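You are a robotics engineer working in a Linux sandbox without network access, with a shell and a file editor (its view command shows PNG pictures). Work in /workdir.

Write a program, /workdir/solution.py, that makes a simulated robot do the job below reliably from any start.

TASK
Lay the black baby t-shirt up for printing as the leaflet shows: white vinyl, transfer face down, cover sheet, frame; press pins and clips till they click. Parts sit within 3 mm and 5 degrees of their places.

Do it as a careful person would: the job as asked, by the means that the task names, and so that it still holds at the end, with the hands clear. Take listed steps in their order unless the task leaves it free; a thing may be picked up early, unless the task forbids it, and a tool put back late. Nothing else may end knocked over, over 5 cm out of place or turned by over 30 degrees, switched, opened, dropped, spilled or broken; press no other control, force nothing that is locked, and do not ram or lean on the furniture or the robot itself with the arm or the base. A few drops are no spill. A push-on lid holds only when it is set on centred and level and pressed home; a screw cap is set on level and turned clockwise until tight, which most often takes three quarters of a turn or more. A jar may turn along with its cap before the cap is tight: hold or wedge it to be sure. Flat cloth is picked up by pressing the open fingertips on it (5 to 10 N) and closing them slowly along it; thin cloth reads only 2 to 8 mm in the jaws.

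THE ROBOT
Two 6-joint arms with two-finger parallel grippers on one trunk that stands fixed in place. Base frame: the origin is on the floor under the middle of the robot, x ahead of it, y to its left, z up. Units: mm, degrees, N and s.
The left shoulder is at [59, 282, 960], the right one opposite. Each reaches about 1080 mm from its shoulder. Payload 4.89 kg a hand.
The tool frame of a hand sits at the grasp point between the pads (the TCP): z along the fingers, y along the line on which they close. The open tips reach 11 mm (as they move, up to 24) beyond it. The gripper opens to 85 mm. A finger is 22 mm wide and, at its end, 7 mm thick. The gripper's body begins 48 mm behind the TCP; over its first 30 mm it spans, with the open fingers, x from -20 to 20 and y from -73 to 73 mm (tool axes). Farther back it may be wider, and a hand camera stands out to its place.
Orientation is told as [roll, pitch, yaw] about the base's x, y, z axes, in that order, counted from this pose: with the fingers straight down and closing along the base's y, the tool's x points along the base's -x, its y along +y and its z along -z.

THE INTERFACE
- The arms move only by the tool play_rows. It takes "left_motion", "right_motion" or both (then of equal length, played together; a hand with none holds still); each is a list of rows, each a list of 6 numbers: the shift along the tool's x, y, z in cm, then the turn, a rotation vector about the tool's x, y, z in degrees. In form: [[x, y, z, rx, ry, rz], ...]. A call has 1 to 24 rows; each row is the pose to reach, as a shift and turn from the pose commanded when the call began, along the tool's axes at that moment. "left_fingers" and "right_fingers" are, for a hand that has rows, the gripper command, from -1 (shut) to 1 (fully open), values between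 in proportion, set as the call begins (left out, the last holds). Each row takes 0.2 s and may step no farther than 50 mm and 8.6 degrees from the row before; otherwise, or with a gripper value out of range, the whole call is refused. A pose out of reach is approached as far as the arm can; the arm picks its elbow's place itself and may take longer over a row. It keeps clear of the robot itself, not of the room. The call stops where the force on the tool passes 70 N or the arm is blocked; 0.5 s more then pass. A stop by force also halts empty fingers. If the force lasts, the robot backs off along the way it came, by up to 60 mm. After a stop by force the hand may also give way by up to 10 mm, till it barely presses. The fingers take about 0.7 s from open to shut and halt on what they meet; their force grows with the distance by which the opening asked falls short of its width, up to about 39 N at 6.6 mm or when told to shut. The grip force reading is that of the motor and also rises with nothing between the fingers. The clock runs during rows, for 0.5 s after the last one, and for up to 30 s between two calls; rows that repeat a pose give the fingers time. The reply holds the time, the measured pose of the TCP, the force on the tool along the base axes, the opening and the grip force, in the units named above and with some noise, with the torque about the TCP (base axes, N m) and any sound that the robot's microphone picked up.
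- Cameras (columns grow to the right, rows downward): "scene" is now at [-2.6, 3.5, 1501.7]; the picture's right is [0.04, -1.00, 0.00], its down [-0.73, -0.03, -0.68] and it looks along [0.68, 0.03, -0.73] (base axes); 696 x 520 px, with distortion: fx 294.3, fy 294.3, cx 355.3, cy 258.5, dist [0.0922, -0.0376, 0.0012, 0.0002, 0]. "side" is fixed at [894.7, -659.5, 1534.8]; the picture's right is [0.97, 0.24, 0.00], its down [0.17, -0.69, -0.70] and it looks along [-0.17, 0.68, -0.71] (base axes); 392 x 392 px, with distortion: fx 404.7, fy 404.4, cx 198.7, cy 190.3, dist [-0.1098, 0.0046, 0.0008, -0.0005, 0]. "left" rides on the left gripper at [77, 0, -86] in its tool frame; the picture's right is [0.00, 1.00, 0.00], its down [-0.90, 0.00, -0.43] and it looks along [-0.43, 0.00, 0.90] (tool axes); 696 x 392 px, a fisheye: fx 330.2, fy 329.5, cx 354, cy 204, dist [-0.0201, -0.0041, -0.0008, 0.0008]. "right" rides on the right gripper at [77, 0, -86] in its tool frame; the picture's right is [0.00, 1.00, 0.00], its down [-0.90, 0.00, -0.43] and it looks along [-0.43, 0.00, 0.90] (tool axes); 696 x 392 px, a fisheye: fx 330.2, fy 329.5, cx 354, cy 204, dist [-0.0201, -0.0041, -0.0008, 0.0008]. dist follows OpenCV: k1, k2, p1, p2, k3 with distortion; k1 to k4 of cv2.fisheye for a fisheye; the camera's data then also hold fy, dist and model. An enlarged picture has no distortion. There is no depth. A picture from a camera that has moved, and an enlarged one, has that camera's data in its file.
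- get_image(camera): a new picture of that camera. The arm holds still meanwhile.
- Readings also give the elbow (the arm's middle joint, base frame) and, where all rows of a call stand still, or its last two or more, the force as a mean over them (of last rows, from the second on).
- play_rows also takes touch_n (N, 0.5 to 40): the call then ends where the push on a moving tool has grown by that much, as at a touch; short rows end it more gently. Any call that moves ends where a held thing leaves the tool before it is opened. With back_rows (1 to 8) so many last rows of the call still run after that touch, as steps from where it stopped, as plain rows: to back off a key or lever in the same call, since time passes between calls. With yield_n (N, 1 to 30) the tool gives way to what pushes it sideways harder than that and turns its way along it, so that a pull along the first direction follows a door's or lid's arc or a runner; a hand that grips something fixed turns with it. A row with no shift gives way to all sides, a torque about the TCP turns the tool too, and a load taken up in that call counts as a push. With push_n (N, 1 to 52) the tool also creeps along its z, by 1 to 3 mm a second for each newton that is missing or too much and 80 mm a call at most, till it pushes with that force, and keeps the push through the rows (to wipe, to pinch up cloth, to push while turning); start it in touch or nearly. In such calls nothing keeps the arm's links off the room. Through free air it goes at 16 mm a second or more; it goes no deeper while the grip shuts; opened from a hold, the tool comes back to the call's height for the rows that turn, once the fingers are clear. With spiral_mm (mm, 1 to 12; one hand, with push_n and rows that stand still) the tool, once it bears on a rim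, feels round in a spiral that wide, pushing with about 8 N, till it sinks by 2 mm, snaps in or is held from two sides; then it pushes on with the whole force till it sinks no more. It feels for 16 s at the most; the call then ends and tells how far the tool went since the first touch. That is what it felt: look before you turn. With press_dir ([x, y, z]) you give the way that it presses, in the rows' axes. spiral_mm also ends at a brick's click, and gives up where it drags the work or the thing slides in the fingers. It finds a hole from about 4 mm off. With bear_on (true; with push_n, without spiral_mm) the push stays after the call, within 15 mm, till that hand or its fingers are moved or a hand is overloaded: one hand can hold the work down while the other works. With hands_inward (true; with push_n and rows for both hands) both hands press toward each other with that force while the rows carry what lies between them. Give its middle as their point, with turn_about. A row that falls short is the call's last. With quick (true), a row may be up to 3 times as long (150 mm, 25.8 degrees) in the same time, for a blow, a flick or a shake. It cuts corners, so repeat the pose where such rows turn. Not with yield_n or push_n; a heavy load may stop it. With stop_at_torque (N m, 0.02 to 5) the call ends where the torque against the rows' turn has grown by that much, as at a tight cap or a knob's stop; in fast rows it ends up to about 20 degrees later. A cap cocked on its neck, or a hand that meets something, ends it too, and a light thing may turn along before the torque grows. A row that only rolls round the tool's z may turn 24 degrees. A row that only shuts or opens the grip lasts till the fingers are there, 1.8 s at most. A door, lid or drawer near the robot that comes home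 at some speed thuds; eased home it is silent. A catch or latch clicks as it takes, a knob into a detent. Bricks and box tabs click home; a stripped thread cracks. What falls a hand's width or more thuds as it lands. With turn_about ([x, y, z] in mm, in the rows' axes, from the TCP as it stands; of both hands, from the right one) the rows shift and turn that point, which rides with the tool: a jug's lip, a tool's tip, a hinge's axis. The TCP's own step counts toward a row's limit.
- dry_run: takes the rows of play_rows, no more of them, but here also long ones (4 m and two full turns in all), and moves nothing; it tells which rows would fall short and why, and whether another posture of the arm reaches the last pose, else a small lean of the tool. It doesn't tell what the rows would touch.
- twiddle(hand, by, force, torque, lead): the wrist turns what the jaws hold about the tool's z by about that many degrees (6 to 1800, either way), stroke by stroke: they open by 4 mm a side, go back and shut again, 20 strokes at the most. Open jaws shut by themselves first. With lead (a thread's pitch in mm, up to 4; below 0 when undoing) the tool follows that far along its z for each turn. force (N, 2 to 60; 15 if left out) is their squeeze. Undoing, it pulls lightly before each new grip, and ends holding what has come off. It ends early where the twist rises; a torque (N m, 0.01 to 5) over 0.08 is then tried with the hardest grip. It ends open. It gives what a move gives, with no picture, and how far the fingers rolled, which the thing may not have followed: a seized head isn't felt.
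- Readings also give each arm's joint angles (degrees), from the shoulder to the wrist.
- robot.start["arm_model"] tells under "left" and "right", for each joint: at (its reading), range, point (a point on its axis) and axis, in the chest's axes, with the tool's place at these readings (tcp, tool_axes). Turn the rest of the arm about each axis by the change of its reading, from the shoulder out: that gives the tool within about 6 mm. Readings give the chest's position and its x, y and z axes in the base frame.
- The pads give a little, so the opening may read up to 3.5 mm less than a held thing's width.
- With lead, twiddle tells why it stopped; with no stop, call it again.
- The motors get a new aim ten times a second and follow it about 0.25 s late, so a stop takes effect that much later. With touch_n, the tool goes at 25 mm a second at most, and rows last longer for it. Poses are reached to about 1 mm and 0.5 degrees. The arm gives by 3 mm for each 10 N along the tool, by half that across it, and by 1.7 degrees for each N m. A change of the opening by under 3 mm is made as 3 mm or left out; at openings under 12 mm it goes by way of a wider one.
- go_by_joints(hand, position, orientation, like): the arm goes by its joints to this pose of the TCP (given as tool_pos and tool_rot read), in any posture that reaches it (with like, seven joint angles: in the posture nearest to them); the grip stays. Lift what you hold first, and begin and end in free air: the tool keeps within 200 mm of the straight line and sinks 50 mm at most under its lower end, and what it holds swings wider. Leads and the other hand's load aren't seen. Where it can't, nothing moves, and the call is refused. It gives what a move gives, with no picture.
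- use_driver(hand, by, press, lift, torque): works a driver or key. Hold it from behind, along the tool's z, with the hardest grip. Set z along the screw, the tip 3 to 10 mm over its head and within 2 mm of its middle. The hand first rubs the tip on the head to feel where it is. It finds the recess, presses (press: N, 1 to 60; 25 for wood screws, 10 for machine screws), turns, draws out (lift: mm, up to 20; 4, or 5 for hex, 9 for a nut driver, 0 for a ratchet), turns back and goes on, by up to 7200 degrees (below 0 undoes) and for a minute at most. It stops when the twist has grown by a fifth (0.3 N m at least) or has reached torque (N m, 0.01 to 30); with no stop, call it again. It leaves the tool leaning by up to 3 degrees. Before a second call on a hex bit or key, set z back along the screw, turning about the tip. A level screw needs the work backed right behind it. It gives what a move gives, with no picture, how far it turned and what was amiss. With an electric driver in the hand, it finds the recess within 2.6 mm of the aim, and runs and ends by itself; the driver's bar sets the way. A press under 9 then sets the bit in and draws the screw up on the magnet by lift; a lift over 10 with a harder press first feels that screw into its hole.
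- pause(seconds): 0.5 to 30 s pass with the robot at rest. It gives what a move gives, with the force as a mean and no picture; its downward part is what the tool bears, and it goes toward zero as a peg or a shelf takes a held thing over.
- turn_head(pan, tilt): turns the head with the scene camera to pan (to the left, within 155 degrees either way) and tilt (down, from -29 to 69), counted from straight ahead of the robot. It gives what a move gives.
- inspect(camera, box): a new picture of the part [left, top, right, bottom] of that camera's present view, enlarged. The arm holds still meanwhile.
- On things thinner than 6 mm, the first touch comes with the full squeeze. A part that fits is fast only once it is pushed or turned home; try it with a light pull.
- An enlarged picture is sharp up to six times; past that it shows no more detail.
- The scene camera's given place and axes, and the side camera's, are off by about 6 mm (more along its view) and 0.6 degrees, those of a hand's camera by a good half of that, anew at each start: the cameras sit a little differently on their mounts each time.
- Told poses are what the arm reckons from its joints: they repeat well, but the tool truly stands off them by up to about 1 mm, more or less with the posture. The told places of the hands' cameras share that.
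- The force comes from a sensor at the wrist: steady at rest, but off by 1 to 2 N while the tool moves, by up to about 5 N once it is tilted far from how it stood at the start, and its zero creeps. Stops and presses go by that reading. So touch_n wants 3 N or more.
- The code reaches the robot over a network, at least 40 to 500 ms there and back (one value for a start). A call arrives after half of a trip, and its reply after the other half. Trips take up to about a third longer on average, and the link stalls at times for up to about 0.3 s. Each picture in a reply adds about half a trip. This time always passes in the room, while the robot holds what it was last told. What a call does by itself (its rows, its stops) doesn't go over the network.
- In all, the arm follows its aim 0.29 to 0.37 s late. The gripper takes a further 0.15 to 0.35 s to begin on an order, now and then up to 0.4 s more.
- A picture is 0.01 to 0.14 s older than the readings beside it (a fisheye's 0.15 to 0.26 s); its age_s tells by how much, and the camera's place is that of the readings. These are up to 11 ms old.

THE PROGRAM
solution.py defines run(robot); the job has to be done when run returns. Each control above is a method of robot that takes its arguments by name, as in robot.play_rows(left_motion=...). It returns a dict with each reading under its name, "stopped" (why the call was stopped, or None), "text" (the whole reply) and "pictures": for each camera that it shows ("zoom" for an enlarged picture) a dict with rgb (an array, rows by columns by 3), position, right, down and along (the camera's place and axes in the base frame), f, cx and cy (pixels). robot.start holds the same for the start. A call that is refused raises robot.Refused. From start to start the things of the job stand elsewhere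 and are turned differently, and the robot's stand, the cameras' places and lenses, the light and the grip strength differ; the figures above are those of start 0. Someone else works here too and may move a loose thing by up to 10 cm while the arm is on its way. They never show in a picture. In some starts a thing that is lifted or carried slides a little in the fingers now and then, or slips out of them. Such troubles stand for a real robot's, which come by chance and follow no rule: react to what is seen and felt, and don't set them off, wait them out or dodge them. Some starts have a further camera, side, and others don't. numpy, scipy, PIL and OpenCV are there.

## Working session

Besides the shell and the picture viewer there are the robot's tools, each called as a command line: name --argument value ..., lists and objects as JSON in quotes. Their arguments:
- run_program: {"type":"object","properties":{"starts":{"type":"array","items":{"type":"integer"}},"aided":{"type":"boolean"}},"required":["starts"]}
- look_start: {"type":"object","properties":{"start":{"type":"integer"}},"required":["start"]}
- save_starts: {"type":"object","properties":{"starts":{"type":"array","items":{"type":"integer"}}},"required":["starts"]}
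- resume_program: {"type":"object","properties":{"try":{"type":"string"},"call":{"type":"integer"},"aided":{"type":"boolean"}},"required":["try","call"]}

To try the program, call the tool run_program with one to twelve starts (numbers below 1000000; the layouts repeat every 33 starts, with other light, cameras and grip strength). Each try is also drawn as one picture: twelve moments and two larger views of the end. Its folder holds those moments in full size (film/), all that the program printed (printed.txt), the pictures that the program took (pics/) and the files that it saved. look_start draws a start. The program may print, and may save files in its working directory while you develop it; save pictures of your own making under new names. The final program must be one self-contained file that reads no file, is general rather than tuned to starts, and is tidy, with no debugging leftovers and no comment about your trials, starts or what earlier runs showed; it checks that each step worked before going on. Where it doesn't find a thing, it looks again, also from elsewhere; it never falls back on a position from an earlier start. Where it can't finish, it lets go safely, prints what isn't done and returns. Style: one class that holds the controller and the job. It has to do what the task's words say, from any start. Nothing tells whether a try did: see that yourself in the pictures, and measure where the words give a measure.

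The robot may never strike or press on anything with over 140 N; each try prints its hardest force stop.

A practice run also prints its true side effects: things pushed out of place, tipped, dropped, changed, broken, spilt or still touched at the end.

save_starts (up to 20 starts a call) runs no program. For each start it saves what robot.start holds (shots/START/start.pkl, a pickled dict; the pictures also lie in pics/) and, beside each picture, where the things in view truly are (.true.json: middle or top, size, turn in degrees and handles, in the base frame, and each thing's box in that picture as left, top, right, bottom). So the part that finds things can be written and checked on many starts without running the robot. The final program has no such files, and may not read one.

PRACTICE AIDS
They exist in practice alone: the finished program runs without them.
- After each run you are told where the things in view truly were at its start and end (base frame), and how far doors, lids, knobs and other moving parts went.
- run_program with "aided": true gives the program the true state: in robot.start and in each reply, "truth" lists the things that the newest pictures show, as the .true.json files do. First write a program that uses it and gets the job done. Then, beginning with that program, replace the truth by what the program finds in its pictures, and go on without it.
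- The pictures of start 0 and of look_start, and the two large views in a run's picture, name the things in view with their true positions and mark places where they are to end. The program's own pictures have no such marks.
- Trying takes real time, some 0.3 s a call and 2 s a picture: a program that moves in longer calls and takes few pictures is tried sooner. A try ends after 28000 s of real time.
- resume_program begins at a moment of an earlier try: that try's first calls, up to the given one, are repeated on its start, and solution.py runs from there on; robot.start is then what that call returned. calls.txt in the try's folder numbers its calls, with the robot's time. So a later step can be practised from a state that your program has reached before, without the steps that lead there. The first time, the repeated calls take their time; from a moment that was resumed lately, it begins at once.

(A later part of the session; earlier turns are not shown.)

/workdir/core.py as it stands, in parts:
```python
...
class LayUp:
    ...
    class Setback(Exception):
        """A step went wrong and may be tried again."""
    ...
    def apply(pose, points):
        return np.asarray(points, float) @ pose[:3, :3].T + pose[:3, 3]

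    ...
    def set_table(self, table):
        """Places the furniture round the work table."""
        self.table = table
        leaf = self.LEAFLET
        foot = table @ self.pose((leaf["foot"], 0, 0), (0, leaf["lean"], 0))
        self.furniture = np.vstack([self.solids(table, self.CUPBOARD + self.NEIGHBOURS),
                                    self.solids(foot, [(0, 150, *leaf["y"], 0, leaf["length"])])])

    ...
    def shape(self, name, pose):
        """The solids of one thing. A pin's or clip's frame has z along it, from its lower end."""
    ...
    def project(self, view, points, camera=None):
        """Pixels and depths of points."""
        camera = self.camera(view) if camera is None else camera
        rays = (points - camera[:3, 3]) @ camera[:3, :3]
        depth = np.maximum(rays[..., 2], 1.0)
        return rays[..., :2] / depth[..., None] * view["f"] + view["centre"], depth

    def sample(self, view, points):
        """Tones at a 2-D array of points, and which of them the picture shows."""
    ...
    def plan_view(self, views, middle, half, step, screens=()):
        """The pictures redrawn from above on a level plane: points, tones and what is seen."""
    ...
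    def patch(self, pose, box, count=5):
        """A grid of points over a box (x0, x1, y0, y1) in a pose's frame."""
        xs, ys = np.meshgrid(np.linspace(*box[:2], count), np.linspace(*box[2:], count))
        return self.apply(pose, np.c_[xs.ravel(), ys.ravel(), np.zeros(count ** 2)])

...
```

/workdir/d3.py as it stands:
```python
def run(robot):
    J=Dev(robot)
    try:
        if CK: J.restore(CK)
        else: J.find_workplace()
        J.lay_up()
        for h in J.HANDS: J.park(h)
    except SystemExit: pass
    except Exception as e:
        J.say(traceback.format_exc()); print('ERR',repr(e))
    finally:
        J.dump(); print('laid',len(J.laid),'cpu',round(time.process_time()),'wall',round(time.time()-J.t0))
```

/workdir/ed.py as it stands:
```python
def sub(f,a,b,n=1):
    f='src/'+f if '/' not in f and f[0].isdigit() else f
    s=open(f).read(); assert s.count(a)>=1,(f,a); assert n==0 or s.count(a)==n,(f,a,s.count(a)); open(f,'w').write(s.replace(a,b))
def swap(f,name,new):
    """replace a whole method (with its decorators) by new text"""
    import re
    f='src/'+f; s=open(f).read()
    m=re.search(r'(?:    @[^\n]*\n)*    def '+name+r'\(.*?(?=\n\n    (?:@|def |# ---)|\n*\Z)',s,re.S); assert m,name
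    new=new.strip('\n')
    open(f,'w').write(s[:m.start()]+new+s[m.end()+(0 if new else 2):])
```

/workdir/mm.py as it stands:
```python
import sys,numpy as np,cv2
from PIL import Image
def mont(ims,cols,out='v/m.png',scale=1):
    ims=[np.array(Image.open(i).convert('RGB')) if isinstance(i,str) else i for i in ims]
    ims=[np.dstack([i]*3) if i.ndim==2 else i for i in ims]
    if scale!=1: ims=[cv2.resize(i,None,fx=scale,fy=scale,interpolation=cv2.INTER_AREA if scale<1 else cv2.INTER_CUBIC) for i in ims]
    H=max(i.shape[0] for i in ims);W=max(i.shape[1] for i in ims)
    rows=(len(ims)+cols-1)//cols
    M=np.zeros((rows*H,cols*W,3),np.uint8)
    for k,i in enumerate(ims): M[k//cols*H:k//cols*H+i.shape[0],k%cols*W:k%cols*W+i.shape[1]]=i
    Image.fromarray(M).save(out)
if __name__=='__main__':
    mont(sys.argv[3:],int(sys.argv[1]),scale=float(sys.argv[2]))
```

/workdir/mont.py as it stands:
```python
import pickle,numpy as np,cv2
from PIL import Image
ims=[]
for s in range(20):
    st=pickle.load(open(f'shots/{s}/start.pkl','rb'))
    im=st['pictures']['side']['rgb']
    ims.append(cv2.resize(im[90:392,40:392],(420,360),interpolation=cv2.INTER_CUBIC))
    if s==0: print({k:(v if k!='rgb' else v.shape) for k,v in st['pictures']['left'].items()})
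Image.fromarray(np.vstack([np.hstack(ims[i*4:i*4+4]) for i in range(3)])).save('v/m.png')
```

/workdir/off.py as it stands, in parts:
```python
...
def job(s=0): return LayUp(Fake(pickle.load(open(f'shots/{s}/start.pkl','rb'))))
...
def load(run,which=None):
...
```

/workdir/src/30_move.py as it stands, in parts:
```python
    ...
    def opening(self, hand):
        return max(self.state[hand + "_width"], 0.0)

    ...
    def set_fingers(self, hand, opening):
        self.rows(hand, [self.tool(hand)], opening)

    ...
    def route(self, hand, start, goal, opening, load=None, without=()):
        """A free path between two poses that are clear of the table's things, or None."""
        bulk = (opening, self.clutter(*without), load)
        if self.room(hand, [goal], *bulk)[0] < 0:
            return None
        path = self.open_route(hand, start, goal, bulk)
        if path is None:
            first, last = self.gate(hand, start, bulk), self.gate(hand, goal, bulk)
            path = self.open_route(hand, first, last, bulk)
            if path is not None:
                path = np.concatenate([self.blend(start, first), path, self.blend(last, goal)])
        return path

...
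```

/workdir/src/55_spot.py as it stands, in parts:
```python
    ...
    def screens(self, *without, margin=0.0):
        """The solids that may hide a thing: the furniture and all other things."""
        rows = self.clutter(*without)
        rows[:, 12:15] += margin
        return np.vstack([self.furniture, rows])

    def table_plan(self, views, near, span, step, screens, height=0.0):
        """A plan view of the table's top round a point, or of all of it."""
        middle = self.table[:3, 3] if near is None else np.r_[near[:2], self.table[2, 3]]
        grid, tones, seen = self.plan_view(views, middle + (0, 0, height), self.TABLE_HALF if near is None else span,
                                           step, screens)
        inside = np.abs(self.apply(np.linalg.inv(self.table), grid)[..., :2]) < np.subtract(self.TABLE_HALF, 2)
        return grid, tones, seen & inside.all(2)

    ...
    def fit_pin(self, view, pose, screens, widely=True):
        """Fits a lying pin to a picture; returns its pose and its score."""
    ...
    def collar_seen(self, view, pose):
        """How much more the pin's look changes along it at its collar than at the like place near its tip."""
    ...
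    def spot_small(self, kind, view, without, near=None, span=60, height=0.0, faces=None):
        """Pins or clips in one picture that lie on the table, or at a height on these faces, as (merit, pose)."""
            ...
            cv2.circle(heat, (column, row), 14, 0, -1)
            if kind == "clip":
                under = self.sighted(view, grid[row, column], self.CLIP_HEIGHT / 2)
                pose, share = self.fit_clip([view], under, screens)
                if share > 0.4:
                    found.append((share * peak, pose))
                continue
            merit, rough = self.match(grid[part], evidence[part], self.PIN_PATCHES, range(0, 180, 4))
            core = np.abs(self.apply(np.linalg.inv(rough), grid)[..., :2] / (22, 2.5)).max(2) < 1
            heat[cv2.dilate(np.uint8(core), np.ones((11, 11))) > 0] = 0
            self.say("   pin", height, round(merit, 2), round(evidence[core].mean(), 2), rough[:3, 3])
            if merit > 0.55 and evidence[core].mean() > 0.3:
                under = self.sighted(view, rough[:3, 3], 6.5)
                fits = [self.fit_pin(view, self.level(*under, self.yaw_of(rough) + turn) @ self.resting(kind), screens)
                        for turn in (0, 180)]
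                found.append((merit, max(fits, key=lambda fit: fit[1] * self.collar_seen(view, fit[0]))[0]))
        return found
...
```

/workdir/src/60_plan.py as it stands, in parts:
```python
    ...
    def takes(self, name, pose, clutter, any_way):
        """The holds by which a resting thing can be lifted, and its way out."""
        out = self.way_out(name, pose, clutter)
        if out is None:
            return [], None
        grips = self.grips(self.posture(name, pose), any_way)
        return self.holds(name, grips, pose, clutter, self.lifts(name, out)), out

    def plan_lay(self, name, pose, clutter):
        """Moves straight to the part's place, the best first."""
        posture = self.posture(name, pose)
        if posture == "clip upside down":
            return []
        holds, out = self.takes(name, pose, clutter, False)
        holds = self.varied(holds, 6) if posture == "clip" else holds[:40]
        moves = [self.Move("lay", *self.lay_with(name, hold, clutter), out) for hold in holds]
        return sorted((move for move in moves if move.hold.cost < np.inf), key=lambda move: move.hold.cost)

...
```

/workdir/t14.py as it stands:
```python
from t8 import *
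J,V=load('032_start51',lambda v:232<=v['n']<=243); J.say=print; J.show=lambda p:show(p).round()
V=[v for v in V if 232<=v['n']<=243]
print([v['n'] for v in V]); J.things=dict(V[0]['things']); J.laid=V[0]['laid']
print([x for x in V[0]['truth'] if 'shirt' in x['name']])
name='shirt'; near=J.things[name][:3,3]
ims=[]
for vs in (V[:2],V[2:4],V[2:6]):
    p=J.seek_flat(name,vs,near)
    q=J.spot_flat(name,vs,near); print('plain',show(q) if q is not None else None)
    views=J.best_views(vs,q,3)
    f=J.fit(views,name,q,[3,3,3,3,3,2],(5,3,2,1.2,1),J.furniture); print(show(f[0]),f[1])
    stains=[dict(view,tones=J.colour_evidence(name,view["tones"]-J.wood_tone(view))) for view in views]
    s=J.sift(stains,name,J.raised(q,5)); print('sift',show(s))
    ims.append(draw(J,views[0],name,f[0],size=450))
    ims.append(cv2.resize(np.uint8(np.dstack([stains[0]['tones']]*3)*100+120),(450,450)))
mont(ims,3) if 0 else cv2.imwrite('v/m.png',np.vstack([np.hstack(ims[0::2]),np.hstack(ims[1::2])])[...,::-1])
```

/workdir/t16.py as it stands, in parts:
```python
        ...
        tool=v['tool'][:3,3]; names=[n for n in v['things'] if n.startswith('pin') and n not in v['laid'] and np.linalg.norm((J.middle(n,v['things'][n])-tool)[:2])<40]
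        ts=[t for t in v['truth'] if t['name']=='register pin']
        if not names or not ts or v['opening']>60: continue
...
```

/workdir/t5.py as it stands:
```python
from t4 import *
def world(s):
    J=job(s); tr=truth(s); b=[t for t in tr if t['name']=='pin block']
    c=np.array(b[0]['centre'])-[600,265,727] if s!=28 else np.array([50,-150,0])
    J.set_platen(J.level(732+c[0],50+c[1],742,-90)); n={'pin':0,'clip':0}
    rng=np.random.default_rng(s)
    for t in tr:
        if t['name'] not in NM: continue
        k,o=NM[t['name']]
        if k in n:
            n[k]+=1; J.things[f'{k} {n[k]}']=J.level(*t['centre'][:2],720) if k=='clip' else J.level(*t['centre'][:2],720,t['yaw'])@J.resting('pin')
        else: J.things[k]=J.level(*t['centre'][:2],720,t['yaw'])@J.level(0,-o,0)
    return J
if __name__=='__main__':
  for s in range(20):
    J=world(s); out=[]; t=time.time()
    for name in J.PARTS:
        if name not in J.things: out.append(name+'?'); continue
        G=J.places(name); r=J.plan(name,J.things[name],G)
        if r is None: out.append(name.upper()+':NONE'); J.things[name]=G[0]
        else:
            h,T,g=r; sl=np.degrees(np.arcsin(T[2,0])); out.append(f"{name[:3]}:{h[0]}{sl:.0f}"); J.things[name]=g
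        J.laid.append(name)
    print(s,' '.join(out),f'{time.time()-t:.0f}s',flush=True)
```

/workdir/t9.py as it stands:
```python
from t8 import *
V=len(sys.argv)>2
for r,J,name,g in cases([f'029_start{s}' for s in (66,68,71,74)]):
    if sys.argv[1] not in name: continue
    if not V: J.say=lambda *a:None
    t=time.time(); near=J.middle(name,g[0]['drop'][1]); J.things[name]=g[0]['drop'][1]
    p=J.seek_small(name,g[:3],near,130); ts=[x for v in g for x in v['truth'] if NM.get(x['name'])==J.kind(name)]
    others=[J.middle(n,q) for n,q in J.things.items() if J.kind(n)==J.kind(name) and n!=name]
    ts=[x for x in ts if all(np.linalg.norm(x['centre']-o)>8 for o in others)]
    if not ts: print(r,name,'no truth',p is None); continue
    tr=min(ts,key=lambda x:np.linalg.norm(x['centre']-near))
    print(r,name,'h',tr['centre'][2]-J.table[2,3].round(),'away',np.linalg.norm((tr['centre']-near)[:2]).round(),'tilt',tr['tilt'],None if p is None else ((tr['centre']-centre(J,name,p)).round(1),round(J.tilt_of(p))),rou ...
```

```bash
cd /workdir; export OMP_NUM_THREADS=1 OPENBLAS_NUM_THREADS=1; cat t17.py | head -30; grep -n "^def \|^class " t5.py t8.py t9.py t14.py mont.py; grep -E "pin 0.0 .*\[5[2-6][0-9]\." runs/040_start64/log.txt | head -20; grep -E "cand" runs/040_start64/log.txt | awk '$6>0.9' | head -20
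```

```text
from off import *
import glob
rows=[];ims=[]
for f in sorted(glob.glob('/tmp/rp_*')):
    run,name,v,t,le,pl,wood,table=pickle.load(open(f,'rb'))
    J=job(0); J.lens_error.update(le); J.platen=pl; J.wood=wood; J.set_table(table); J.things=dict(v['things']); J.laid=v['laid']
    v['rgb']=cv2.imdecode(v.pop('jpg'),1); v['tones']=LayUp.tones(v['rgb']); v['fingers']=J.finger_mask(v,v['tool'],v['opening'])
    pose=J.things[name]; J.picture=lambda *a:v; J.say=lambda *a:None; s=0
    try: J.remeasure(name,v['hand'])
    except J.Setback: print('setback',run)
    p=J.things[name]
    ax=pose[:3,2]*[1,1,0]; sd=np.cross([0,0,1],ax)
    e0=t['centre']-J.middle(name,pose); e1=t['centre']-J.middle(name,p)
    rows.append((e0@ax,e1@ax,e0@sd,e1@sd))
    if abs(e1@ax)>1.6 or abs(e0@ax)>2.2:
        print(run,v['n'],np.round(rows[-1],1),round(s,2))
        if abs(e1@ax)>1.6: ims+=[draw(J,v,name,pose,size=330),draw(J,v,name,p,size=330)]
R=np.array(rows); print(len(R),R.std(0),np.abs(R).max(0))
ims=ims[:16]; ims+=[0*ims[0]]*(-len(ims)%4)
cv2.imwrite('v/m.png',np.vstack([np.hstack(ims[i:i+4]) for i in range(0,len(ims),4)])[...,::-1])
t5.py:2:def world(s):
t8.py:4:def centre(J,name,pose):
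t8.py:8:def cases(runs):
[54 t=119]    pin 0.0 0.4 0.71 [544.32 260.71 719.44]
[54 t=119]    pin 0.0 0.4 0.71 [544.32 260.71 719.44]
[71 t=188]    pin 0.0 0.48 0.92 [544.32 259.71 719.44]
[71 t=188]    pin 0.0 0.3 0.32 [565.32 266.71 719.44]
[71 t=188]    pin 0.0 0.4 0.71 [544.32 260.71 719.44]
[71 t=188]    pin 0.0 0.48 0.92 [544.32 259.71 719.44]
[71 t=188]    pin 0.0 0.3 0.32 [565.32 266.71 719.44]
[71 t=188]    pin 0.0 0.4 0.71 [544.32 260.71 719.44]
[86 t=256]    pin 0.0 0.5 0.92 [545.32 257.71 719.44]
[86 t=256]    pin 0.0 0.51 0.91 [548.32 264.71 719.44]
[86 t=256]    pin 0.0 0.48 0.92 [544.32 259.71 719.44]
[86 t=256]    pin 0.0 0.3 0.32 [565.32 266.71 719.44]
[86 t=256]    pin 0.0 0.4 0.71 [544.32 260.71 719.44]
[195 t=533]    pin 0.0 0.38 0.85 [542.32 258.71 719.44]
[195 t=533]    pin 0.0 0.38 0.85 [542.32 258.71 719.44]
[212 t=602]    pin 0.0 0.49 0.92 [544.32 259.71 719.44]
[212 t=602]    pin 0.0 0.29 0.33 [563.32 265.71 719.44]
[212 t=602]    pin 0.0 0.38 0.85 [542.32 258.71 719.44]
[212 t=602]    pin 0.0 0.49 0.92 [544.32 259.71 719.44]
[212 t=602]    pin 0.0 0.29 0.33 [563.32 265.71 719.44]
[54 t=119]    cand 0.9 0.56 [775.18 -45.1  726.14]
[54 t=119]    cand 2.3 0.0 [952.77 153.4  727.54]
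[54 t=119]    cand 2.3 0.55 [954.11 168.4  727.54]
[54 t=119]    cand 2.3 0.0 [938.07 111.62 727.54]
[54 t=119]    cand 2.3 0.0 [933.77  48.05 727.54]
[54 t=119]    cand 2.3 0.0 [939.23 132.67 727.54]
[54 t=119]    cand 2.3 0.0 [936.82  99.86 727.54]
[54 t=119]    cand 2.3 0.0 [858.06  79.12 727.54]
[54 t=119]    cand 2.3 0.52 [950.65 163.14 727.54]
[54 t=119]    cand 2.3 0.0 [945.69  36.66 727.54]
[54 t=119]    cand 2.3 0.57 [944.16   9.88 727.54]
[54 t=119]    cand 3.9 0.0 [679.11 283.14 729.14]
[54 t=119]    cand 22.0 0.0 [838.88  73.61 747.24]
[54 t=119]    cand 22.0 0.45 [839.01  27.87 747.24]
[71 t=188]    cand 1.5 0.51 [772.68 -45.04 726.74]
[71 t=188]    cand 1.5 0.51 [772.68 -45.04 726.74]
[71 t=188]    cand 2.4 0.35 [945.59  20.42 727.64]
[71 t=188]    cand 2.4 0.4 [955.54 170.28 727.64]
[71 t=188]    cand 2.4 0.0 [936.17 125.09 727.64]
[71 t=188]    cand 2.4 0.0 [934.92 103.21 727.64]
```

```bash
cd /workdir; export OMP_NUM_THREADS=1 OPENBLAS_NUM_THREADS=1; cat off.py t5.py | head -70; cat > t30.py <<'E'
from off import *
L=pickle.load(open('runs/040_start64/log.pkl','rb'))
J=job(0); J.lens_error.update(L['lens_error']); J.platen=L['platen']; J.wood=L['wood']; J.set_table(L['table'])
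ims=[]; c=np.array([546,261,725.])
for v in L['views']:
    if v['hand']=='scene': continue
    px,d=J.project(v,c[None]); rgb=cv2.imdecode(v['jpg'],1); h,w=rgb.shape[:2]
    if 20<px[0,0]<w-20 and 20<px[0,1]<h-20 and d[0]>50:
        r=int(60*v['f']/d[0]); im=cv2.getRectSubPix(rgb,(2*r,2*r),tuple(map(float,px[0]))); im=cv2.resize(im,(300,300)); cv2.putText(im,f"{v['n']} {v['hand']}",(3,15),0,.5,(255,255,0),1); ims.append(im)
        t=[t for t in v['truth'] if t['name']=='register pin' and t['centre'][0]<600]
        if len(ims)==1: print(t)
print(len(ims)); ims=ims[:10]; ims+=[0*ims[0]]*(-len(ims)%5)
cv2.imwrite('v/m.png',np.vstack([np.hstack(ims[i:i+5]) for i in range(0,len(ims),5)])[...,::-1])
E
python3 t30.py
```

```text
from core import *
import pickle
from mm import mont
class Fake:
    def __init__(s,start): s.start=start
def job(s=0): return LayUp(Fake(pickle.load(open(f'shots/{s}/start.pkl','rb'))))
def oldview(l,opening=85):
    P=l['pic']; told=np.eye(4); told[:3,:3]=Rotation.from_matrix(np.array([P['right'],P['down'],P['along']]).T).as_matrix(); told[:3,3]=P['position']
    T=np.eye(4); T[:3,3],T[:3,:3]=l['pose']
    return dict(hand=l['h'],told=told,f=P['f'],centre=np.array([P['cx'],P['cy']]),tones=LayUp.tones(P['rgb']),tool=T,opening=opening,rgb=P['rgb'])
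def draw(J,v,name,pose,window=1.5,screens=(),crop=True,size=600,gain=True):
    own,px,n,st=J.trace(v,name,pose,window,screens); at,d=J.project(v,J.apply(pose,own))
    e=np.sum((at-px)*n,1)*d/v['f']
    im=v['rgb']; lo=np.zeros(2); k=1.
    if crop and len(at):
        c=(at.min(0)+at.max(0))/2; h=np.ptp(at,axis=0).max()/2*1.15+4; lo=c-h; k=size/(2*h)
        im=cv2.warpAffine(im,np.array([[k,0,-k*lo[0]],[0,k,-k*lo[1]]]),(size,size),flags=cv2.INTER_CUBIC)
    if gain: im=np.clip(255*(im/max(np.percentile(im,97),1)*.9)**.8,0,255).astype(np.uint8)
    im=np.ascontiguousarray(im)
    for a,ee,s in zip((at-lo)*k,e,st): cv2.circle(im,tuple((a*16).astype(int)),14,(0,255,0) if abs(ee)<.5 and s>.3 else (255,0,255),-1,cv2.LINE_AA,4)
    return im
np.set_printoptions(suppress=True,precision=2,linewidth=150)
def load(run,which=None):
    L=pickle.load(open(f'runs/{run}/log.pkl','rb')); J=job(0)
    J.lens_error.update(L['lens_error']); J.platen=L['platen']; J.wood=L['wood']; J.things=dict(L['things']); J.laid=L['laid']
    if L['table'] is not None: J.set_table(L['table'])
    for v in L['views']:
        if 'jpg' in v: v['rgb']=cv2.imdecode(v.pop('jpg'),1)
        if which is not None and not which(v): continue
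        v['tones']=LayUp.tones(v['rgb'])
        v['fingers']=np.zeros(v['rgb'].shape[:2],np.uint8) if v['tool'] is None else J.finger_mask(v,v['tool'],v['opening'])
    return J,L['views']
def sceneview(s):
    P=pickle.load(open(f'shots/{s}/start.pkl','rb'))['pictures']['scene']
    K=np.array([[P['f'],0,P['cx']],[0,P['f'],P['cy']],[0,0,1]]); rgb=cv2.undistort(P['rgb'],K,np.array(P['dist']))
    told=np.eye(4); told[:3,:3]=Rotation.from_matrix(np.array([P['right'],P['down'],P['along']]).T).as_matrix(); told[:3,3]=P['position']
    return dict(hand='scene',told=told,f=P['f'],centre=np.array([P['cx'],P['cy']]),tones=LayUp.tones(rgb),fingers=np.zeros(rgb.shape[:2],np.uint8),rgb=rgb)
def show(T): return np.r_[T[:3,3],LayUp.yaw_of(T),LayUp.tilt_of(T)]
def rgbplan(J,views,middle,half,step,screens=()):
    vs=[dict(v,tones=v['rgb'].astype(np.float32),wood=np.zeros(3)) for v in views]
    g,t,s=J.plan_view(vs,middle,half,step,screens); return g,np.clip(t,0,255).astype(np.uint8)
def truth(s):
    import json,glob
    out=[]
    for f in glob.glob(f'shots/{s}/**/*.true.json',recursive=True):
        d=json.load(open(f)); d=d if isinstance(d,list) else d.get('things',d)
        for t in d:
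            if not any(t['name']==o['name'] and t.get('centre')==o.get('centre') for o in out): out.append(t)
    return out
from t4 import *
def world(s):
    J=job(s); tr=truth(s); b=[t for t in tr if t['name']=='pin block']
    c=np.array(b[0]['centre'])-[600,265,727] if s!=28 else np.array([50,-150,0])
    J.set_platen(J.level(732+c[0],50+c[1],742,-90)); n={'pin':0,'clip':0}
    rng=np.random.default_rng(s)
    for t in tr:
        if t['name'] not in NM: continue
        k,o=NM[t['name']]
        if k in n:
            n[k]+=1; J.things[f'{k} {n[k]}']=J.level(*t['centre'][:2],720) if k=='clip' else J.level(*t['centre'][:2],720,t['yaw'])@J.resting('pin')
        else: J.things[k]=J.level(*t['centre'][:2],720,t['yaw'])@J.level(0,-o,0)
    return J
if __name__=='__main__':
  for s in range(20):
    J=world(s); out=[]; t=time.time()
    for name in J.PARTS:
        if name not in J.things: out.append(name+'?'); continue
        G=J.places(name); r=J.plan(name,J.things[name],G)
        if r is None: out.append(name.upper()+':NONE'); J.things[name]=G[0]
        else:
[{'name': 'register pin', 'centre': [546.0, 261.0, 725.0], 'size': [13.0, 13.0, 47.0], 'yaw': 165.0, 'tilt': 99, 'foot_top_z': [715.0, 735.0]}]
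22
```

View /workdir/v/m.png

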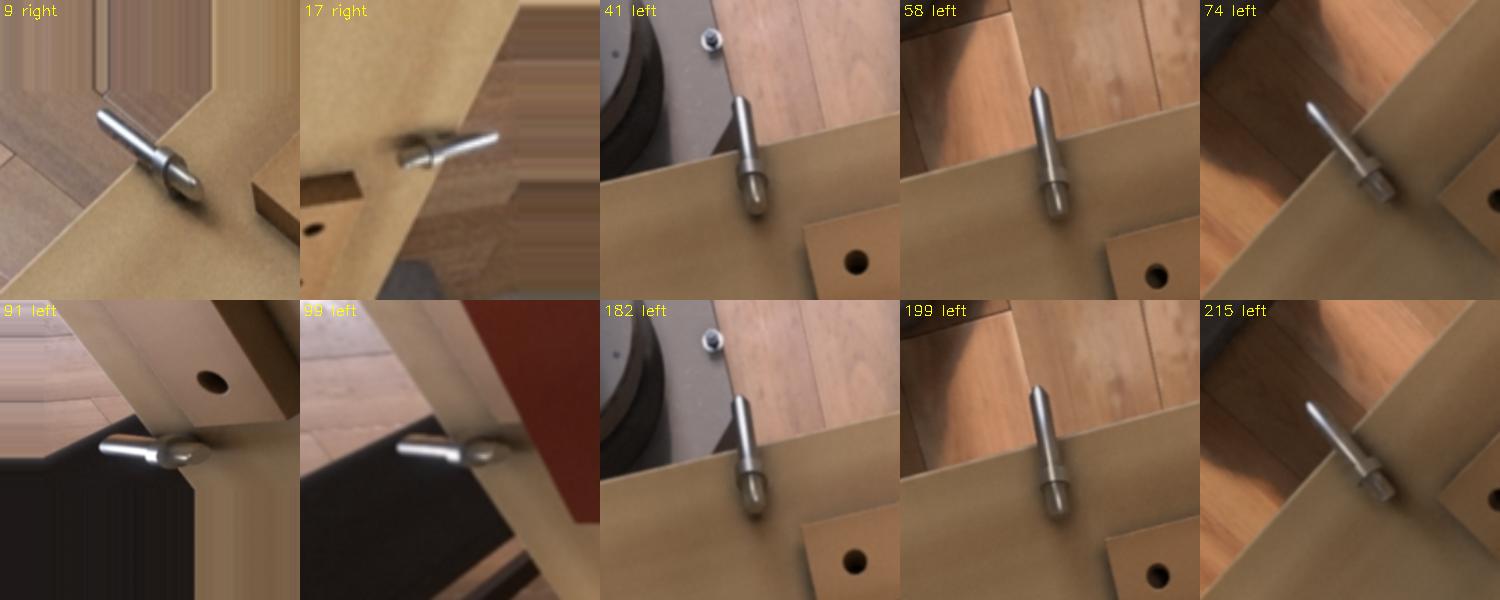

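```bash
cd /workdir; export OMP_NUM_THREADS=1 OPENBLAS_NUM_THREADS=1; cat > e1.py <<'E'
from ed import *
swap('55_spot.py','table_plan','''
    def over_table(self, points):
        """Which points lie over the table's top."""
        own = self.apply(np.linalg.inv(self.table), points)[..., :2]
        return np.all(np.abs(own) < np.subtract(self.TABLE_HALF, 2), axis=-1)

    def table_plan(self, views, near, span, step, screens, height=0.0):
        """A plan view of the table's top round a point, or of all of it."""
        middle = self.table[:3, 3] if near is None else np.r_[near[:2], self.table[2, 3]]
        grid, tones, seen = self.plan_view(views, middle + (0, 0, height), self.TABLE_HALF if near is None else span,
                                           step, screens)
        return grid, tones, seen & self.over_table(grid)
''')
sub('55_spot.py','''            core = np.abs(self.apply(np.linalg.inv(rough), grid)''','''            borne = self.over_table(self.patch(rough, self.PIN_PATCHES[-1][1], 12)).mean()
            merit = merit / borne if borne > 0.35 else 0.0
            core = np.abs(self.apply(np.linalg.inv(rough), grid)''')
sub('60_plan.py','''        if posture == "clip upside down":
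            return []
        holds, out = self.takes(name, pose, clutter, False)''','''        overhangs = posture == "pin" and not self.over_table(self.apply(pose, (0, 0, self.PIN_LENGTH)))
        if overhangs or posture == "clip upside down":
            return []
        holds, out = self.takes(name, pose, clutter, False)''')
E
python3 e1.py; ./build.sh d3.py; cat > t31.py <<'E'
from off import *
c=np.array([546,261,725.])
J,V=load('040_start64',lambda v:v['hand']!='scene' and v['n']<300)
for v in V:
    if 'tones' not in v or not J.sample(v,c[None,None])[1].all(): continue
    J.things=dict(v['things']); J.things.pop('pin 2',None); J.things.pop('pin 1',None); log=[]; J.say=lambda *a: log.append(a)
    F=J.spot_small('pin',v,(),c,75)
    print(v['n'],v['tag'][-3:],[(a[2],a[3]) for a in log],[(round(m,2),(J.middle('pin',p)-c).round(1).tolist(),round(np.degrees(np.arctan2(p[1,2],p[0,2]))),round(J.collar_seen(v,p),1),round(J.fit_pin(v,p,J.screens(),False)[1],2)) for m,p in F])
E
python3 t31.py | sed 's/np.float[0-9]*//g'; python3 t6.py 31; cat t9.py | head -20
```

```text
9 ['<genexpr>', 'calibrate', 'picture'] [((0.49), (0.54)), ((0.4), (0.98)), ((0.95), (0.42)), ((0.33), (0.15))] [((0.95), [-0.0, -1.7, 0.2], 179, (4.6), (0.31))]
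17 ['<genexpr>', 'calibrate', 'picture'] [((0.44), (0.31)), ((0.83), (0.51)), ((0.43), (0.96)), ((0.37), (0.74))] [((0.83), [2.7, -10.1, 0.2], -148, (1.9), (0.12))]
41 ['survey', 'look', 'picture'] [((0.68), (0.41)), ((0.37), (0.53)), ((0.33), (0.52)), ((0.37), (0.53)), ((0.37), (0.53))] [((0.68), [4.4, -1.2, 0.2], 176, (1.4), (0.25))]
58 ['survey', 'look', 'picture'] [((0.86), (0.55))] [((0.86), [0.2, -0.8, 0.2], 176, (3.2), (0.36))]
62 ['survey', 'look', 'picture'] [((0.33), (0.36))] []
74 ['survey', 'look', 'picture'] [((0.86), (0.6))] [((0.86), [-0.3, -0.6, 0.2], 176, (2.4), (0.38))]
78 ['survey', 'look', 'picture'] [((0.88), (0.64))] [((0.88), [-0.7, -0.8, 0.2], 178, (2.0), (0.39))]
91 ['come_over', 'remeasure', 'picture'] [((0.34), (0.94)), ((0.31), (0.84)), ((0.55), (0.14)), ((0.55), (0.14)), ((0.34), (0.94))] []
99 ['pick', 'check_hold', 'picture'] [(0.0, (0.28)), ((0.27), (0.26)), ((0.23), (0.93)), ((0.23), (0.93)), (0.0, (0.28))] []
182 ['survey', 'look', 'picture'] [((0.67), (0.41))] [((0.67), [-0.2, -1.1, 0.2], 176, (2.8), (0.31))]
199 ['survey', 'look', 'picture'] [((0.88), (0.56))] [((0.88), [0.2, -0.7, 0.2], 176, (3.1), (0.36))]
203 ['survey', 'look', 'picture'] [((0.3), (0.32))] []
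215 ['survey', 'look', 'picture'] [((0.85), (0.58))] [((0.85), [-0.3, -0.5, 0.2], 175, (2.5), (0.39))]
219 ['survey', 'look', 'picture'] [((0.89), (0.64))] [((0.89), [-0.9, -1.1, 0.2], 179, (2.0), (0.39))]
230 ['survey', 'look', 'picture'] [((0.94), (0.53))] [((0.94), [-0.0, -0.6, 0.2], 175, (2.0), (0.29))]
247 ['survey', 'look', 'picture'] [((0.83), (0.49))] [((0.83), [0.4, -0.9, 0.2], 176, (5.9), (0.34))]
251 ['survey', 'look', 'picture'] [((0.64), (0.49))] [((0.64), [-0.7, -1.5, 0.2], 178, (5.6), (0.41))]
263 ['survey', 'look', 'picture'] [((0.86), (0.62))] [((0.86), [-0.5, -0.8, 0.2], 178, (1.5), (0.4))]
267 ['survey', 'look', 'picture'] [((0.88), (0.63))] [((0.88), [-0.9, -1.1, 0.2], 178, (2.1), (0.38))]
287 ['survey', 'look', 'picture'] [((0.67), (0.4))] [((0.67), [3.7, -1.0, 0.2], 176, (1.6), (0.26))]
31 OK pin 1:shift:l-0/w13/c1 pin 2:shift:l-0/w13/c3/out6 shirt:drag:l36/w0/c5/out240(6s) shirt:shift:l48/w36/c33(6s) 28s
from t8 import *
V=len(sys.argv)>2
for r,J,name,g in cases([f'029_start{s}' for s in (66,68,71,74)]):
    if sys.argv[1] not in name: continue
    if not V: J.say=lambda *a:None
    t=time.time(); near=J.middle(name,g[0]['drop'][1]); J.things[name]=g[0]['drop'][1]
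    p=J.seek_small(name,g[:3],near,130); ts=[x for v in g for x in v['truth'] if NM.get(x['name'])==J.kind(name)]
    others=[J.middle(n,q) for n,q in J.things.items() if J.kind(n)==J.kind(name) and n!=name]
    ts=[x for x in ts if all(np.linalg.norm(x['centre']-o)>8 for o in others)]
    if not ts: print(r,name,'no truth',p is None); continue
    tr=min(ts,key=lambda x:np.linalg.norm(x['centre']-near))
    print(r,name,'h',tr['centre'][2]-J.table[2,3].round(),'away',np.linalg.norm((tr['centre']-near)[:2]).round(),'tilt',tr['tilt'],None if p is None else ((tr['centre']-centre(J,name,p)).round(1),round(J.tilt_of(p))),round(time.time()-t,1))
```

```bash
cd /workdir; for s in 62 29; do grep -B9 -A3 "SETBACK" runs/040_start$s/log.txt | grep -v "TOUCH\|== c\|true-model" | cut -c1-200; echo; done; grep -B8 -A6 "missed" runs/040_start56/log.txt | cut -c1-200; grep -h "leant\|stops so far\|hardest" runs/039*/log.txt runs/040*/log.txt | head
```

```text
[168 t=403] MOVE shirt drag left lean -24.0 w 0.0 out [-72. -12.   0.] from [964. 231. 721. -20.   0.] goal [892. 219. 721. -20.   0.]
[170 t=409] remeasure shirt 0.71 [-0.16 -0.34  0.07 -0.    0.    0.02]
[175 t=420] drag -0.08177057690625134 [-0.5  1.7  9.5]
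[176 t=423] dragged [5.1 1.6 8. ]
[179 t=430] MOVE shirt shift left lean -0.0 w 3.0 out [0. 0. 0.] from [894. 219. 721. -20.   0.] goal [928. 242. 721.  90.   0.]
[179 t=430] SETBACK there is no free way for the left hand
[183 t=443] seek shirt 0.96 [(0.23, 0.14), (0.17, 0.14), (0.71, 0.69), (0.09, 0.15), (0.7, 0.69)] [894. 219. 721. -20.   1.]
[183 t=443] MOVE shirt shift left lean 0.0 w 3.0 out [0. 0. 0.] from [894. 219. 721. -20.   0.] goal [928. 242. 721.  90.   0.]
[183 t=443] SETBACK there is no free way for the left hand
[187 t=462] seek shirt 0.96 [(0.23, 0.13), (0.14, 0.15), (0.68, 0.68), (0.1, 0.13), (0.69, 0.67)] [893. 219. 721. -20.   1.]

[207 t=513] MOVE shirt drag left lean -24.0 w 0.0 out [-72. -12.   0.] from [963. 231. 720. -20.   0.] goal [891. 219. 720. -20.   0.]
[209 t=519] remeasure shirt 0.62 [ 0.27 -0.48 -0.06  0.    0.   -0.01]
[214 t=532] drag 0.5650489894098882 [-1.5  1.   8.2]
[215 t=535] dragged [ 4.2 -0.4  7.4]
[218 t=543] MOVE shirt shift left lean -0.0 w 3.0 out [0. 0. 0.] from [892. 219. 719. -20.   0.] goal [927. 243. 720.  90.   0.]
[218 t=543] SETBACK there is no free way for the left hand
[222 t=557] seek shirt 0.96 [(0.21, 0.09), (0.15, 0.11), (0.53, 0.55), (0.13, 0.11), (0.51, 0.55)] [892. 219. 720. -20.   2.]
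[222 t=557] MOVE shirt shift left lean -1.0 w 3.0 out [0. 0. 0.] from [892. 219. 720. -20.   2.] goal [927. 243. 720.  90.   0.]
[222 t=557] SETBACK there is no free way for the left hand
[226 t=578] seek shirt 0.96 [(0.16, 0.1), (0.17, 0.12), (0.53, 0.55), (0.13, 0.1), (0.53, 0.56)] [892. 219. 720. -20.   2.]

[54 t=120]    pin 0.0 0.72 0.99 [700.71  34.45 719.91]
[54 t=120] stock [] {'platen': [783.0, 100.0], 'pad': [798.0, 341.0], 'shirt': [1012.0, 332.0], 'vinyl': [837.0, -89.0], 'transfer': [977.0, -140.0], 'cover': [661.0, -96.0], 'frame': [968.0, 100.0], 
[54 t=120] == c1 0
[58 t=143]       true-model pad [-1.  -0.6  0.4] tilt 0 0 yaw 91.0 91
[58 t=143] MOVE pad lay left lean -8.0 w 3.0 out [0. 0. 0.] from [817. 341. 720.  91.   0.] goal [783. 100. 743. -90.   0.]
[60 t=148] remeasure pad 0.89 [-0.06  0.22  0.26 -0.    0.   -0.03]
[65 t=158] down False [ 0.34 -0.78  1.19] [ 0.1  1.  -0.5]
[66 t=160] width 0.0 29.5 [-0.1  0.6 -0.8]
[67 t=161] SETBACK the fingers missed the pad
[68 t=163] == c2 0
[72 t=170] seek pad 0.92 [(0.93, 1.0), (0.83, 0.28), (0.93, 1.0)] [808. 290. 720.  88.   0.]
[72 t=170]       true-model pad [-0.7 -1.   0.3] tilt 0 0 yaw 88.0 88
[72 t=170] == c3 0
[72 t=170] MOVE pad lay left lean 8.0 w 3.0 out [0. 0. 0.] from [808. 290. 720.  88.   0.] goal [783. 100. 743. -90.   0.]
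[74 t=178] remeasure pad 0.8 [ 0.07  0.23  0.3  -0.    0.    0.05]
```

```bash
cd /workdir; cat > e1.py <<'E'
from ed import *
sub('30_move.py','''            if path is None:
                raise self.Setback(f"there is no free way for the {hand} hand")
''','''            if path is None and opening is not None and opening < self.opening(hand) - 3:
                self.set_fingers(hand, opening)
                continue
            if path is None:
                raise self.Setback(f"there is no free way for the {hand} hand")
''')
E
python3 e1.py; cat runs/036_start22/printed.txt; grep -v "play_rows$\|inspect$" runs/036_start22/calls.txt | head; ls runs/036_start22/film; wc -l runs/036_start22/calls.txt
```

```text
The shirt is laid up; pins and clips have clicked home.
5 13.4 s turn_head
00_0s.png
01_42s.png
02_85s.png
03_135s.png
04_204s.png
05_295s.png
06_370s.png
07_514s.png
08_717s.png
09_888s.png
10_1038s.png
11_1209s.png
512 runs/036_start22/calls.txt
```

View /workdir/runs/036_start22/film.png

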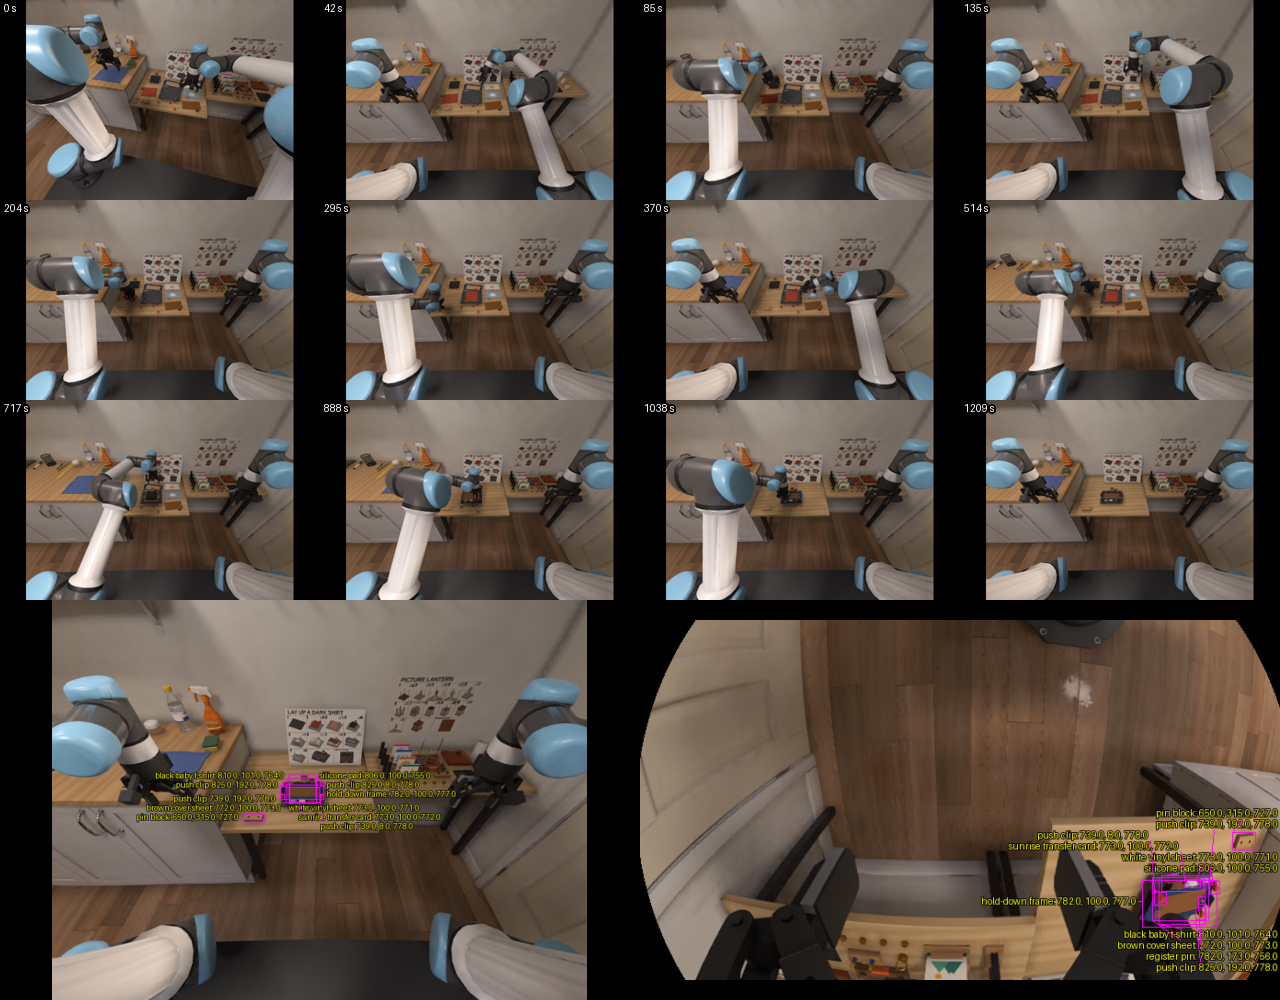

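```bash
cd /workdir; cat src_bak5/[0-8]*.py devlib.py d3.py > solution.py; echo 'STOP=lambda J: J.ncall>1500' >> solution.py
```

```text
(no output)
```

run_program --starts '[22]' --aided true

```text
start 22: the program ran to its end; ended at 1213 s after 519 calls; force stops 0; side effects: none; picture: runs/041_start22/film.png
truly, at the start (base frame, mm): silicone pad middle [788.0, 321.0, 732.0], turned 7.0 degrees; black baby t-shirt middle [1021.0, 311.0, 735.0], turned -86.0 degrees; white vinyl sheet middle [839.0, -116.0, 729.0], turned -90.0 degrees; sunrise transfer card middle [975.0, -118.0, 729.0], turned -90.0 degrees; brown cover sheet middle [686.0, -113.0, 729.0], turned -81.0 degrees; hold-down frame middle [965.0, 96.0, 732.0], turned -98.0 degrees; register pin middle [622.0, 405.0, 726.0], turned 109.0 degrees; register pin middle [673.0, 397.0, 726.0], turned 45.0 degrees; push clip middle [701.0, 39.0, 729.0], turned -131.0 degrees; push clip middle [666.0, 188.0, 729.0], turned -92.0 degrees; push clip middle [681.0, 80.0, 729.0], turned 155.0 degrees; push clip middle [615.0, 29.0, 729.0], turned -157.0 degrees; microfibre cloth middle [782.0, 652.0, 903.0], its own corners [[658.0, 522.0, 903.0], [902.0, 526.0, 904.0], [900.0, 773.0, 903.0], [657.0, 769.0, 904.0]], 100% lying open; sponge middle [960.0, 540.0, 916.0]; pin block middle [650.0, 315.0, 727.0], turned -90.0 degrees; grooved post middle [900.0, -332.0, 802.0], turned -90.0 degrees
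truly, at the end (base frame, mm): silicone pad middle [807.0, 101.0, 755.0], turned -90.0 degrees; black baby t-shirt middle [810.0, 99.0, 764.0], turned -90.0 degrees; white vinyl sheet middle [772.0, 100.0, 771.0], turned -90.0 degrees; sunrise transfer card middle [772.0, 100.0, 772.0], turned -90.0 degrees; brown cover sheet middle [772.0, 100.0, 773.0], turned -90.0 degrees; hold-down frame middle [782.0, 100.0, 777.0], turned -90.0 degrees; register pin middle [782.0, 173.0, 756.0], turned 42.0 degrees; register pin middle [782.0, 27.0, 756.0], turned -78.0 degrees; push clip middle [825.0, 8.0, 778.0], turned 139.0 degrees; push clip middle [739.0, 8.0, 778.0], turned -137.0 degrees; push clip middle [825.0, 192.0, 778.0], turned 96.0 degrees; push clip middle [739.0, 192.0, 778.0], turned 143.0 degrees; pin block middle [650.0, 315.0, 727.0], turned -90.0 degrees
truly, parts that move: small spray bottle trigger turns from 0 (shut) to 20 (open) degrees: -0 at the start, -0 to -0 on the way, -0 at the end; right double base unit door turns from 0 (shut) to 108 (open) degrees: 0 at the start, 0 to 0 on the way, 0 at the end
laid 12 cpu 74 wall 1173
```

```bash
cd /workdir && ls && wc -l src/*.py && cat build.sh && cat strip.py
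```

```text
__pycache__
base0.py
build.sh
cal0.py
cal1.py
ck.py
col.py
core.py
d0.pkl
d1.py
d2.py
d3.py
d4.py
d5.py
d6.py
d7.py
d8.py
devlib.py
dims.py
e1.py
ed.py
final_v1.py
geo.py
lay.py
le0.pkl
lg.sh
mm.py
mont.py
off.py
ok.py
pics
runs
shots
sl.py
solution.py
src
src_bak1
src_bak2
src_bak3
src_bak4
src_bak5
src_bak6
start0
strip.py
t1.py
t10.py
t11.py
t12.py
t13.py
t14.py
t15.py
t16.py
t17.py
t18.py
t19.py
t2.py
t20.py
t21.py
t22.py
t23.py
t24.py
t25.py
t26.py
t27.py
t28.py
t29.py
t3.py
t30.py
t31.py
t4.py
t5.py
t6.py
t7.py
t8.py
t9.py
truths.py
v
   118 src/00_head.py
    76 src/10_math.py
   173 src/20_body.py
   189 src/30_move.py
   316 src/40_see.py
   148 src/50_find.py
   351 src/55_spot.py
   448 src/60_plan.py
   496 src/70_skills.py
     4 src/90_run.py
  2319 total
#!/bin/bash
# usage: build.sh [dev tail]
cd /workdir; cat src/[0-8]*.py > core.py
if [ -n "$1" ]; then cat core.py devlib.py $1 > solution.py; else cat core.py src/9*.py > solution.py; fi
python3 -m py_compile solution.py
import glob,ast,re,sys,builtins
text=''.join(open(f).read() for f in sorted(glob.glob('src/[0-9]*.py')))
keep=[l for l in text.split('\n') if not (re.match(r'\s*self\.(say|spy|checkpoint)\(',l) or l.endswith('# dev'))]
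out='\n'.join(keep)
assert not re.search(r'self\.(say|spy|checkpoint|show)\b',out)
tree=ast.parse(out)
open(sys.argv[1],'w').write(out)
for f in sorted(glob.glob('src/[0-9]*.py')):
    for i,l in enumerate(open(f).read().split('\n'),1):
        if len(l)>120 and l in keep: print('long',f,i,len(l),l.strip()[:150])
cls=[n for n in tree.body if isinstance(n,ast.ClassDef)][0]
attrs={n.attr for n in ast.walk(tree) if isinstance(n,ast.Attribute) and isinstance(n.ctx,ast.Load)}|{n.id for n in ast.walk(tree) if isinstance(n,ast.Name) and isinstance(n.ctx,ast.Load)}
defined=set()
for n in cls.body:
    if isinstance(n,(ast.FunctionDef,ast.ClassDef)): defined.add(n.name)
    if isinstance(n,ast.Assign): defined|={t.id for t in ast.walk(n.targets[0]) if isinstance(t,ast.Name)}
defined|={n.attr for n in ast.walk(cls) if isinstance(n,ast.Attribute) and isinstance(n.ctx,ast.Store)}
print('unused members',sorted(defined-attrs-{'__init__'}))
print('undefined members',sorted({n.attr for n in ast.walk(cls) if isinstance(n,ast.Attribute) and isinstance(n.value,ast.Name) and n.value.id in('self','cls')}-defined))
for fn in cls.body:
    if isinstance(fn,ast.FunctionDef):
        st={n.id for n in ast.walk(fn) if isinstance(n,ast.Name) and isinstance(n.ctx,ast.Store)}|{a.arg for n in ast.walk(fn) if isinstance(n,ast.arguments) for a in n.args+n.kwonlyargs+[x for x in (n.vararg,n.kwarg) if x]}|{n.name for n in ast.walk(fn) if isinstance(n,(ast.FunctionDef,ast.ExceptHandler)) and n is not fn and n.name}
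        ld={n.id for n in ast.walk(fn) if isinstance(n,ast.Name) and isinstance(n.ctx,ast.Load)}
        if st-ld-{'_','self','cls'}: print('unused in',fn.name,st-ld-{'_','self','cls'})
        und=ld-st-set(dir(builtins))-{'np','cv2','Rotation','cKDTree','itertools','functools','collections','contextlib','re'}
        if und: print('undefined in',fn.name,und)
print('no doc',[fn.name for fn in cls.body if isinstance(fn,ast.FunctionDef) and not ast.get_docstring(fn)])
print(len(keep),'lines')
```

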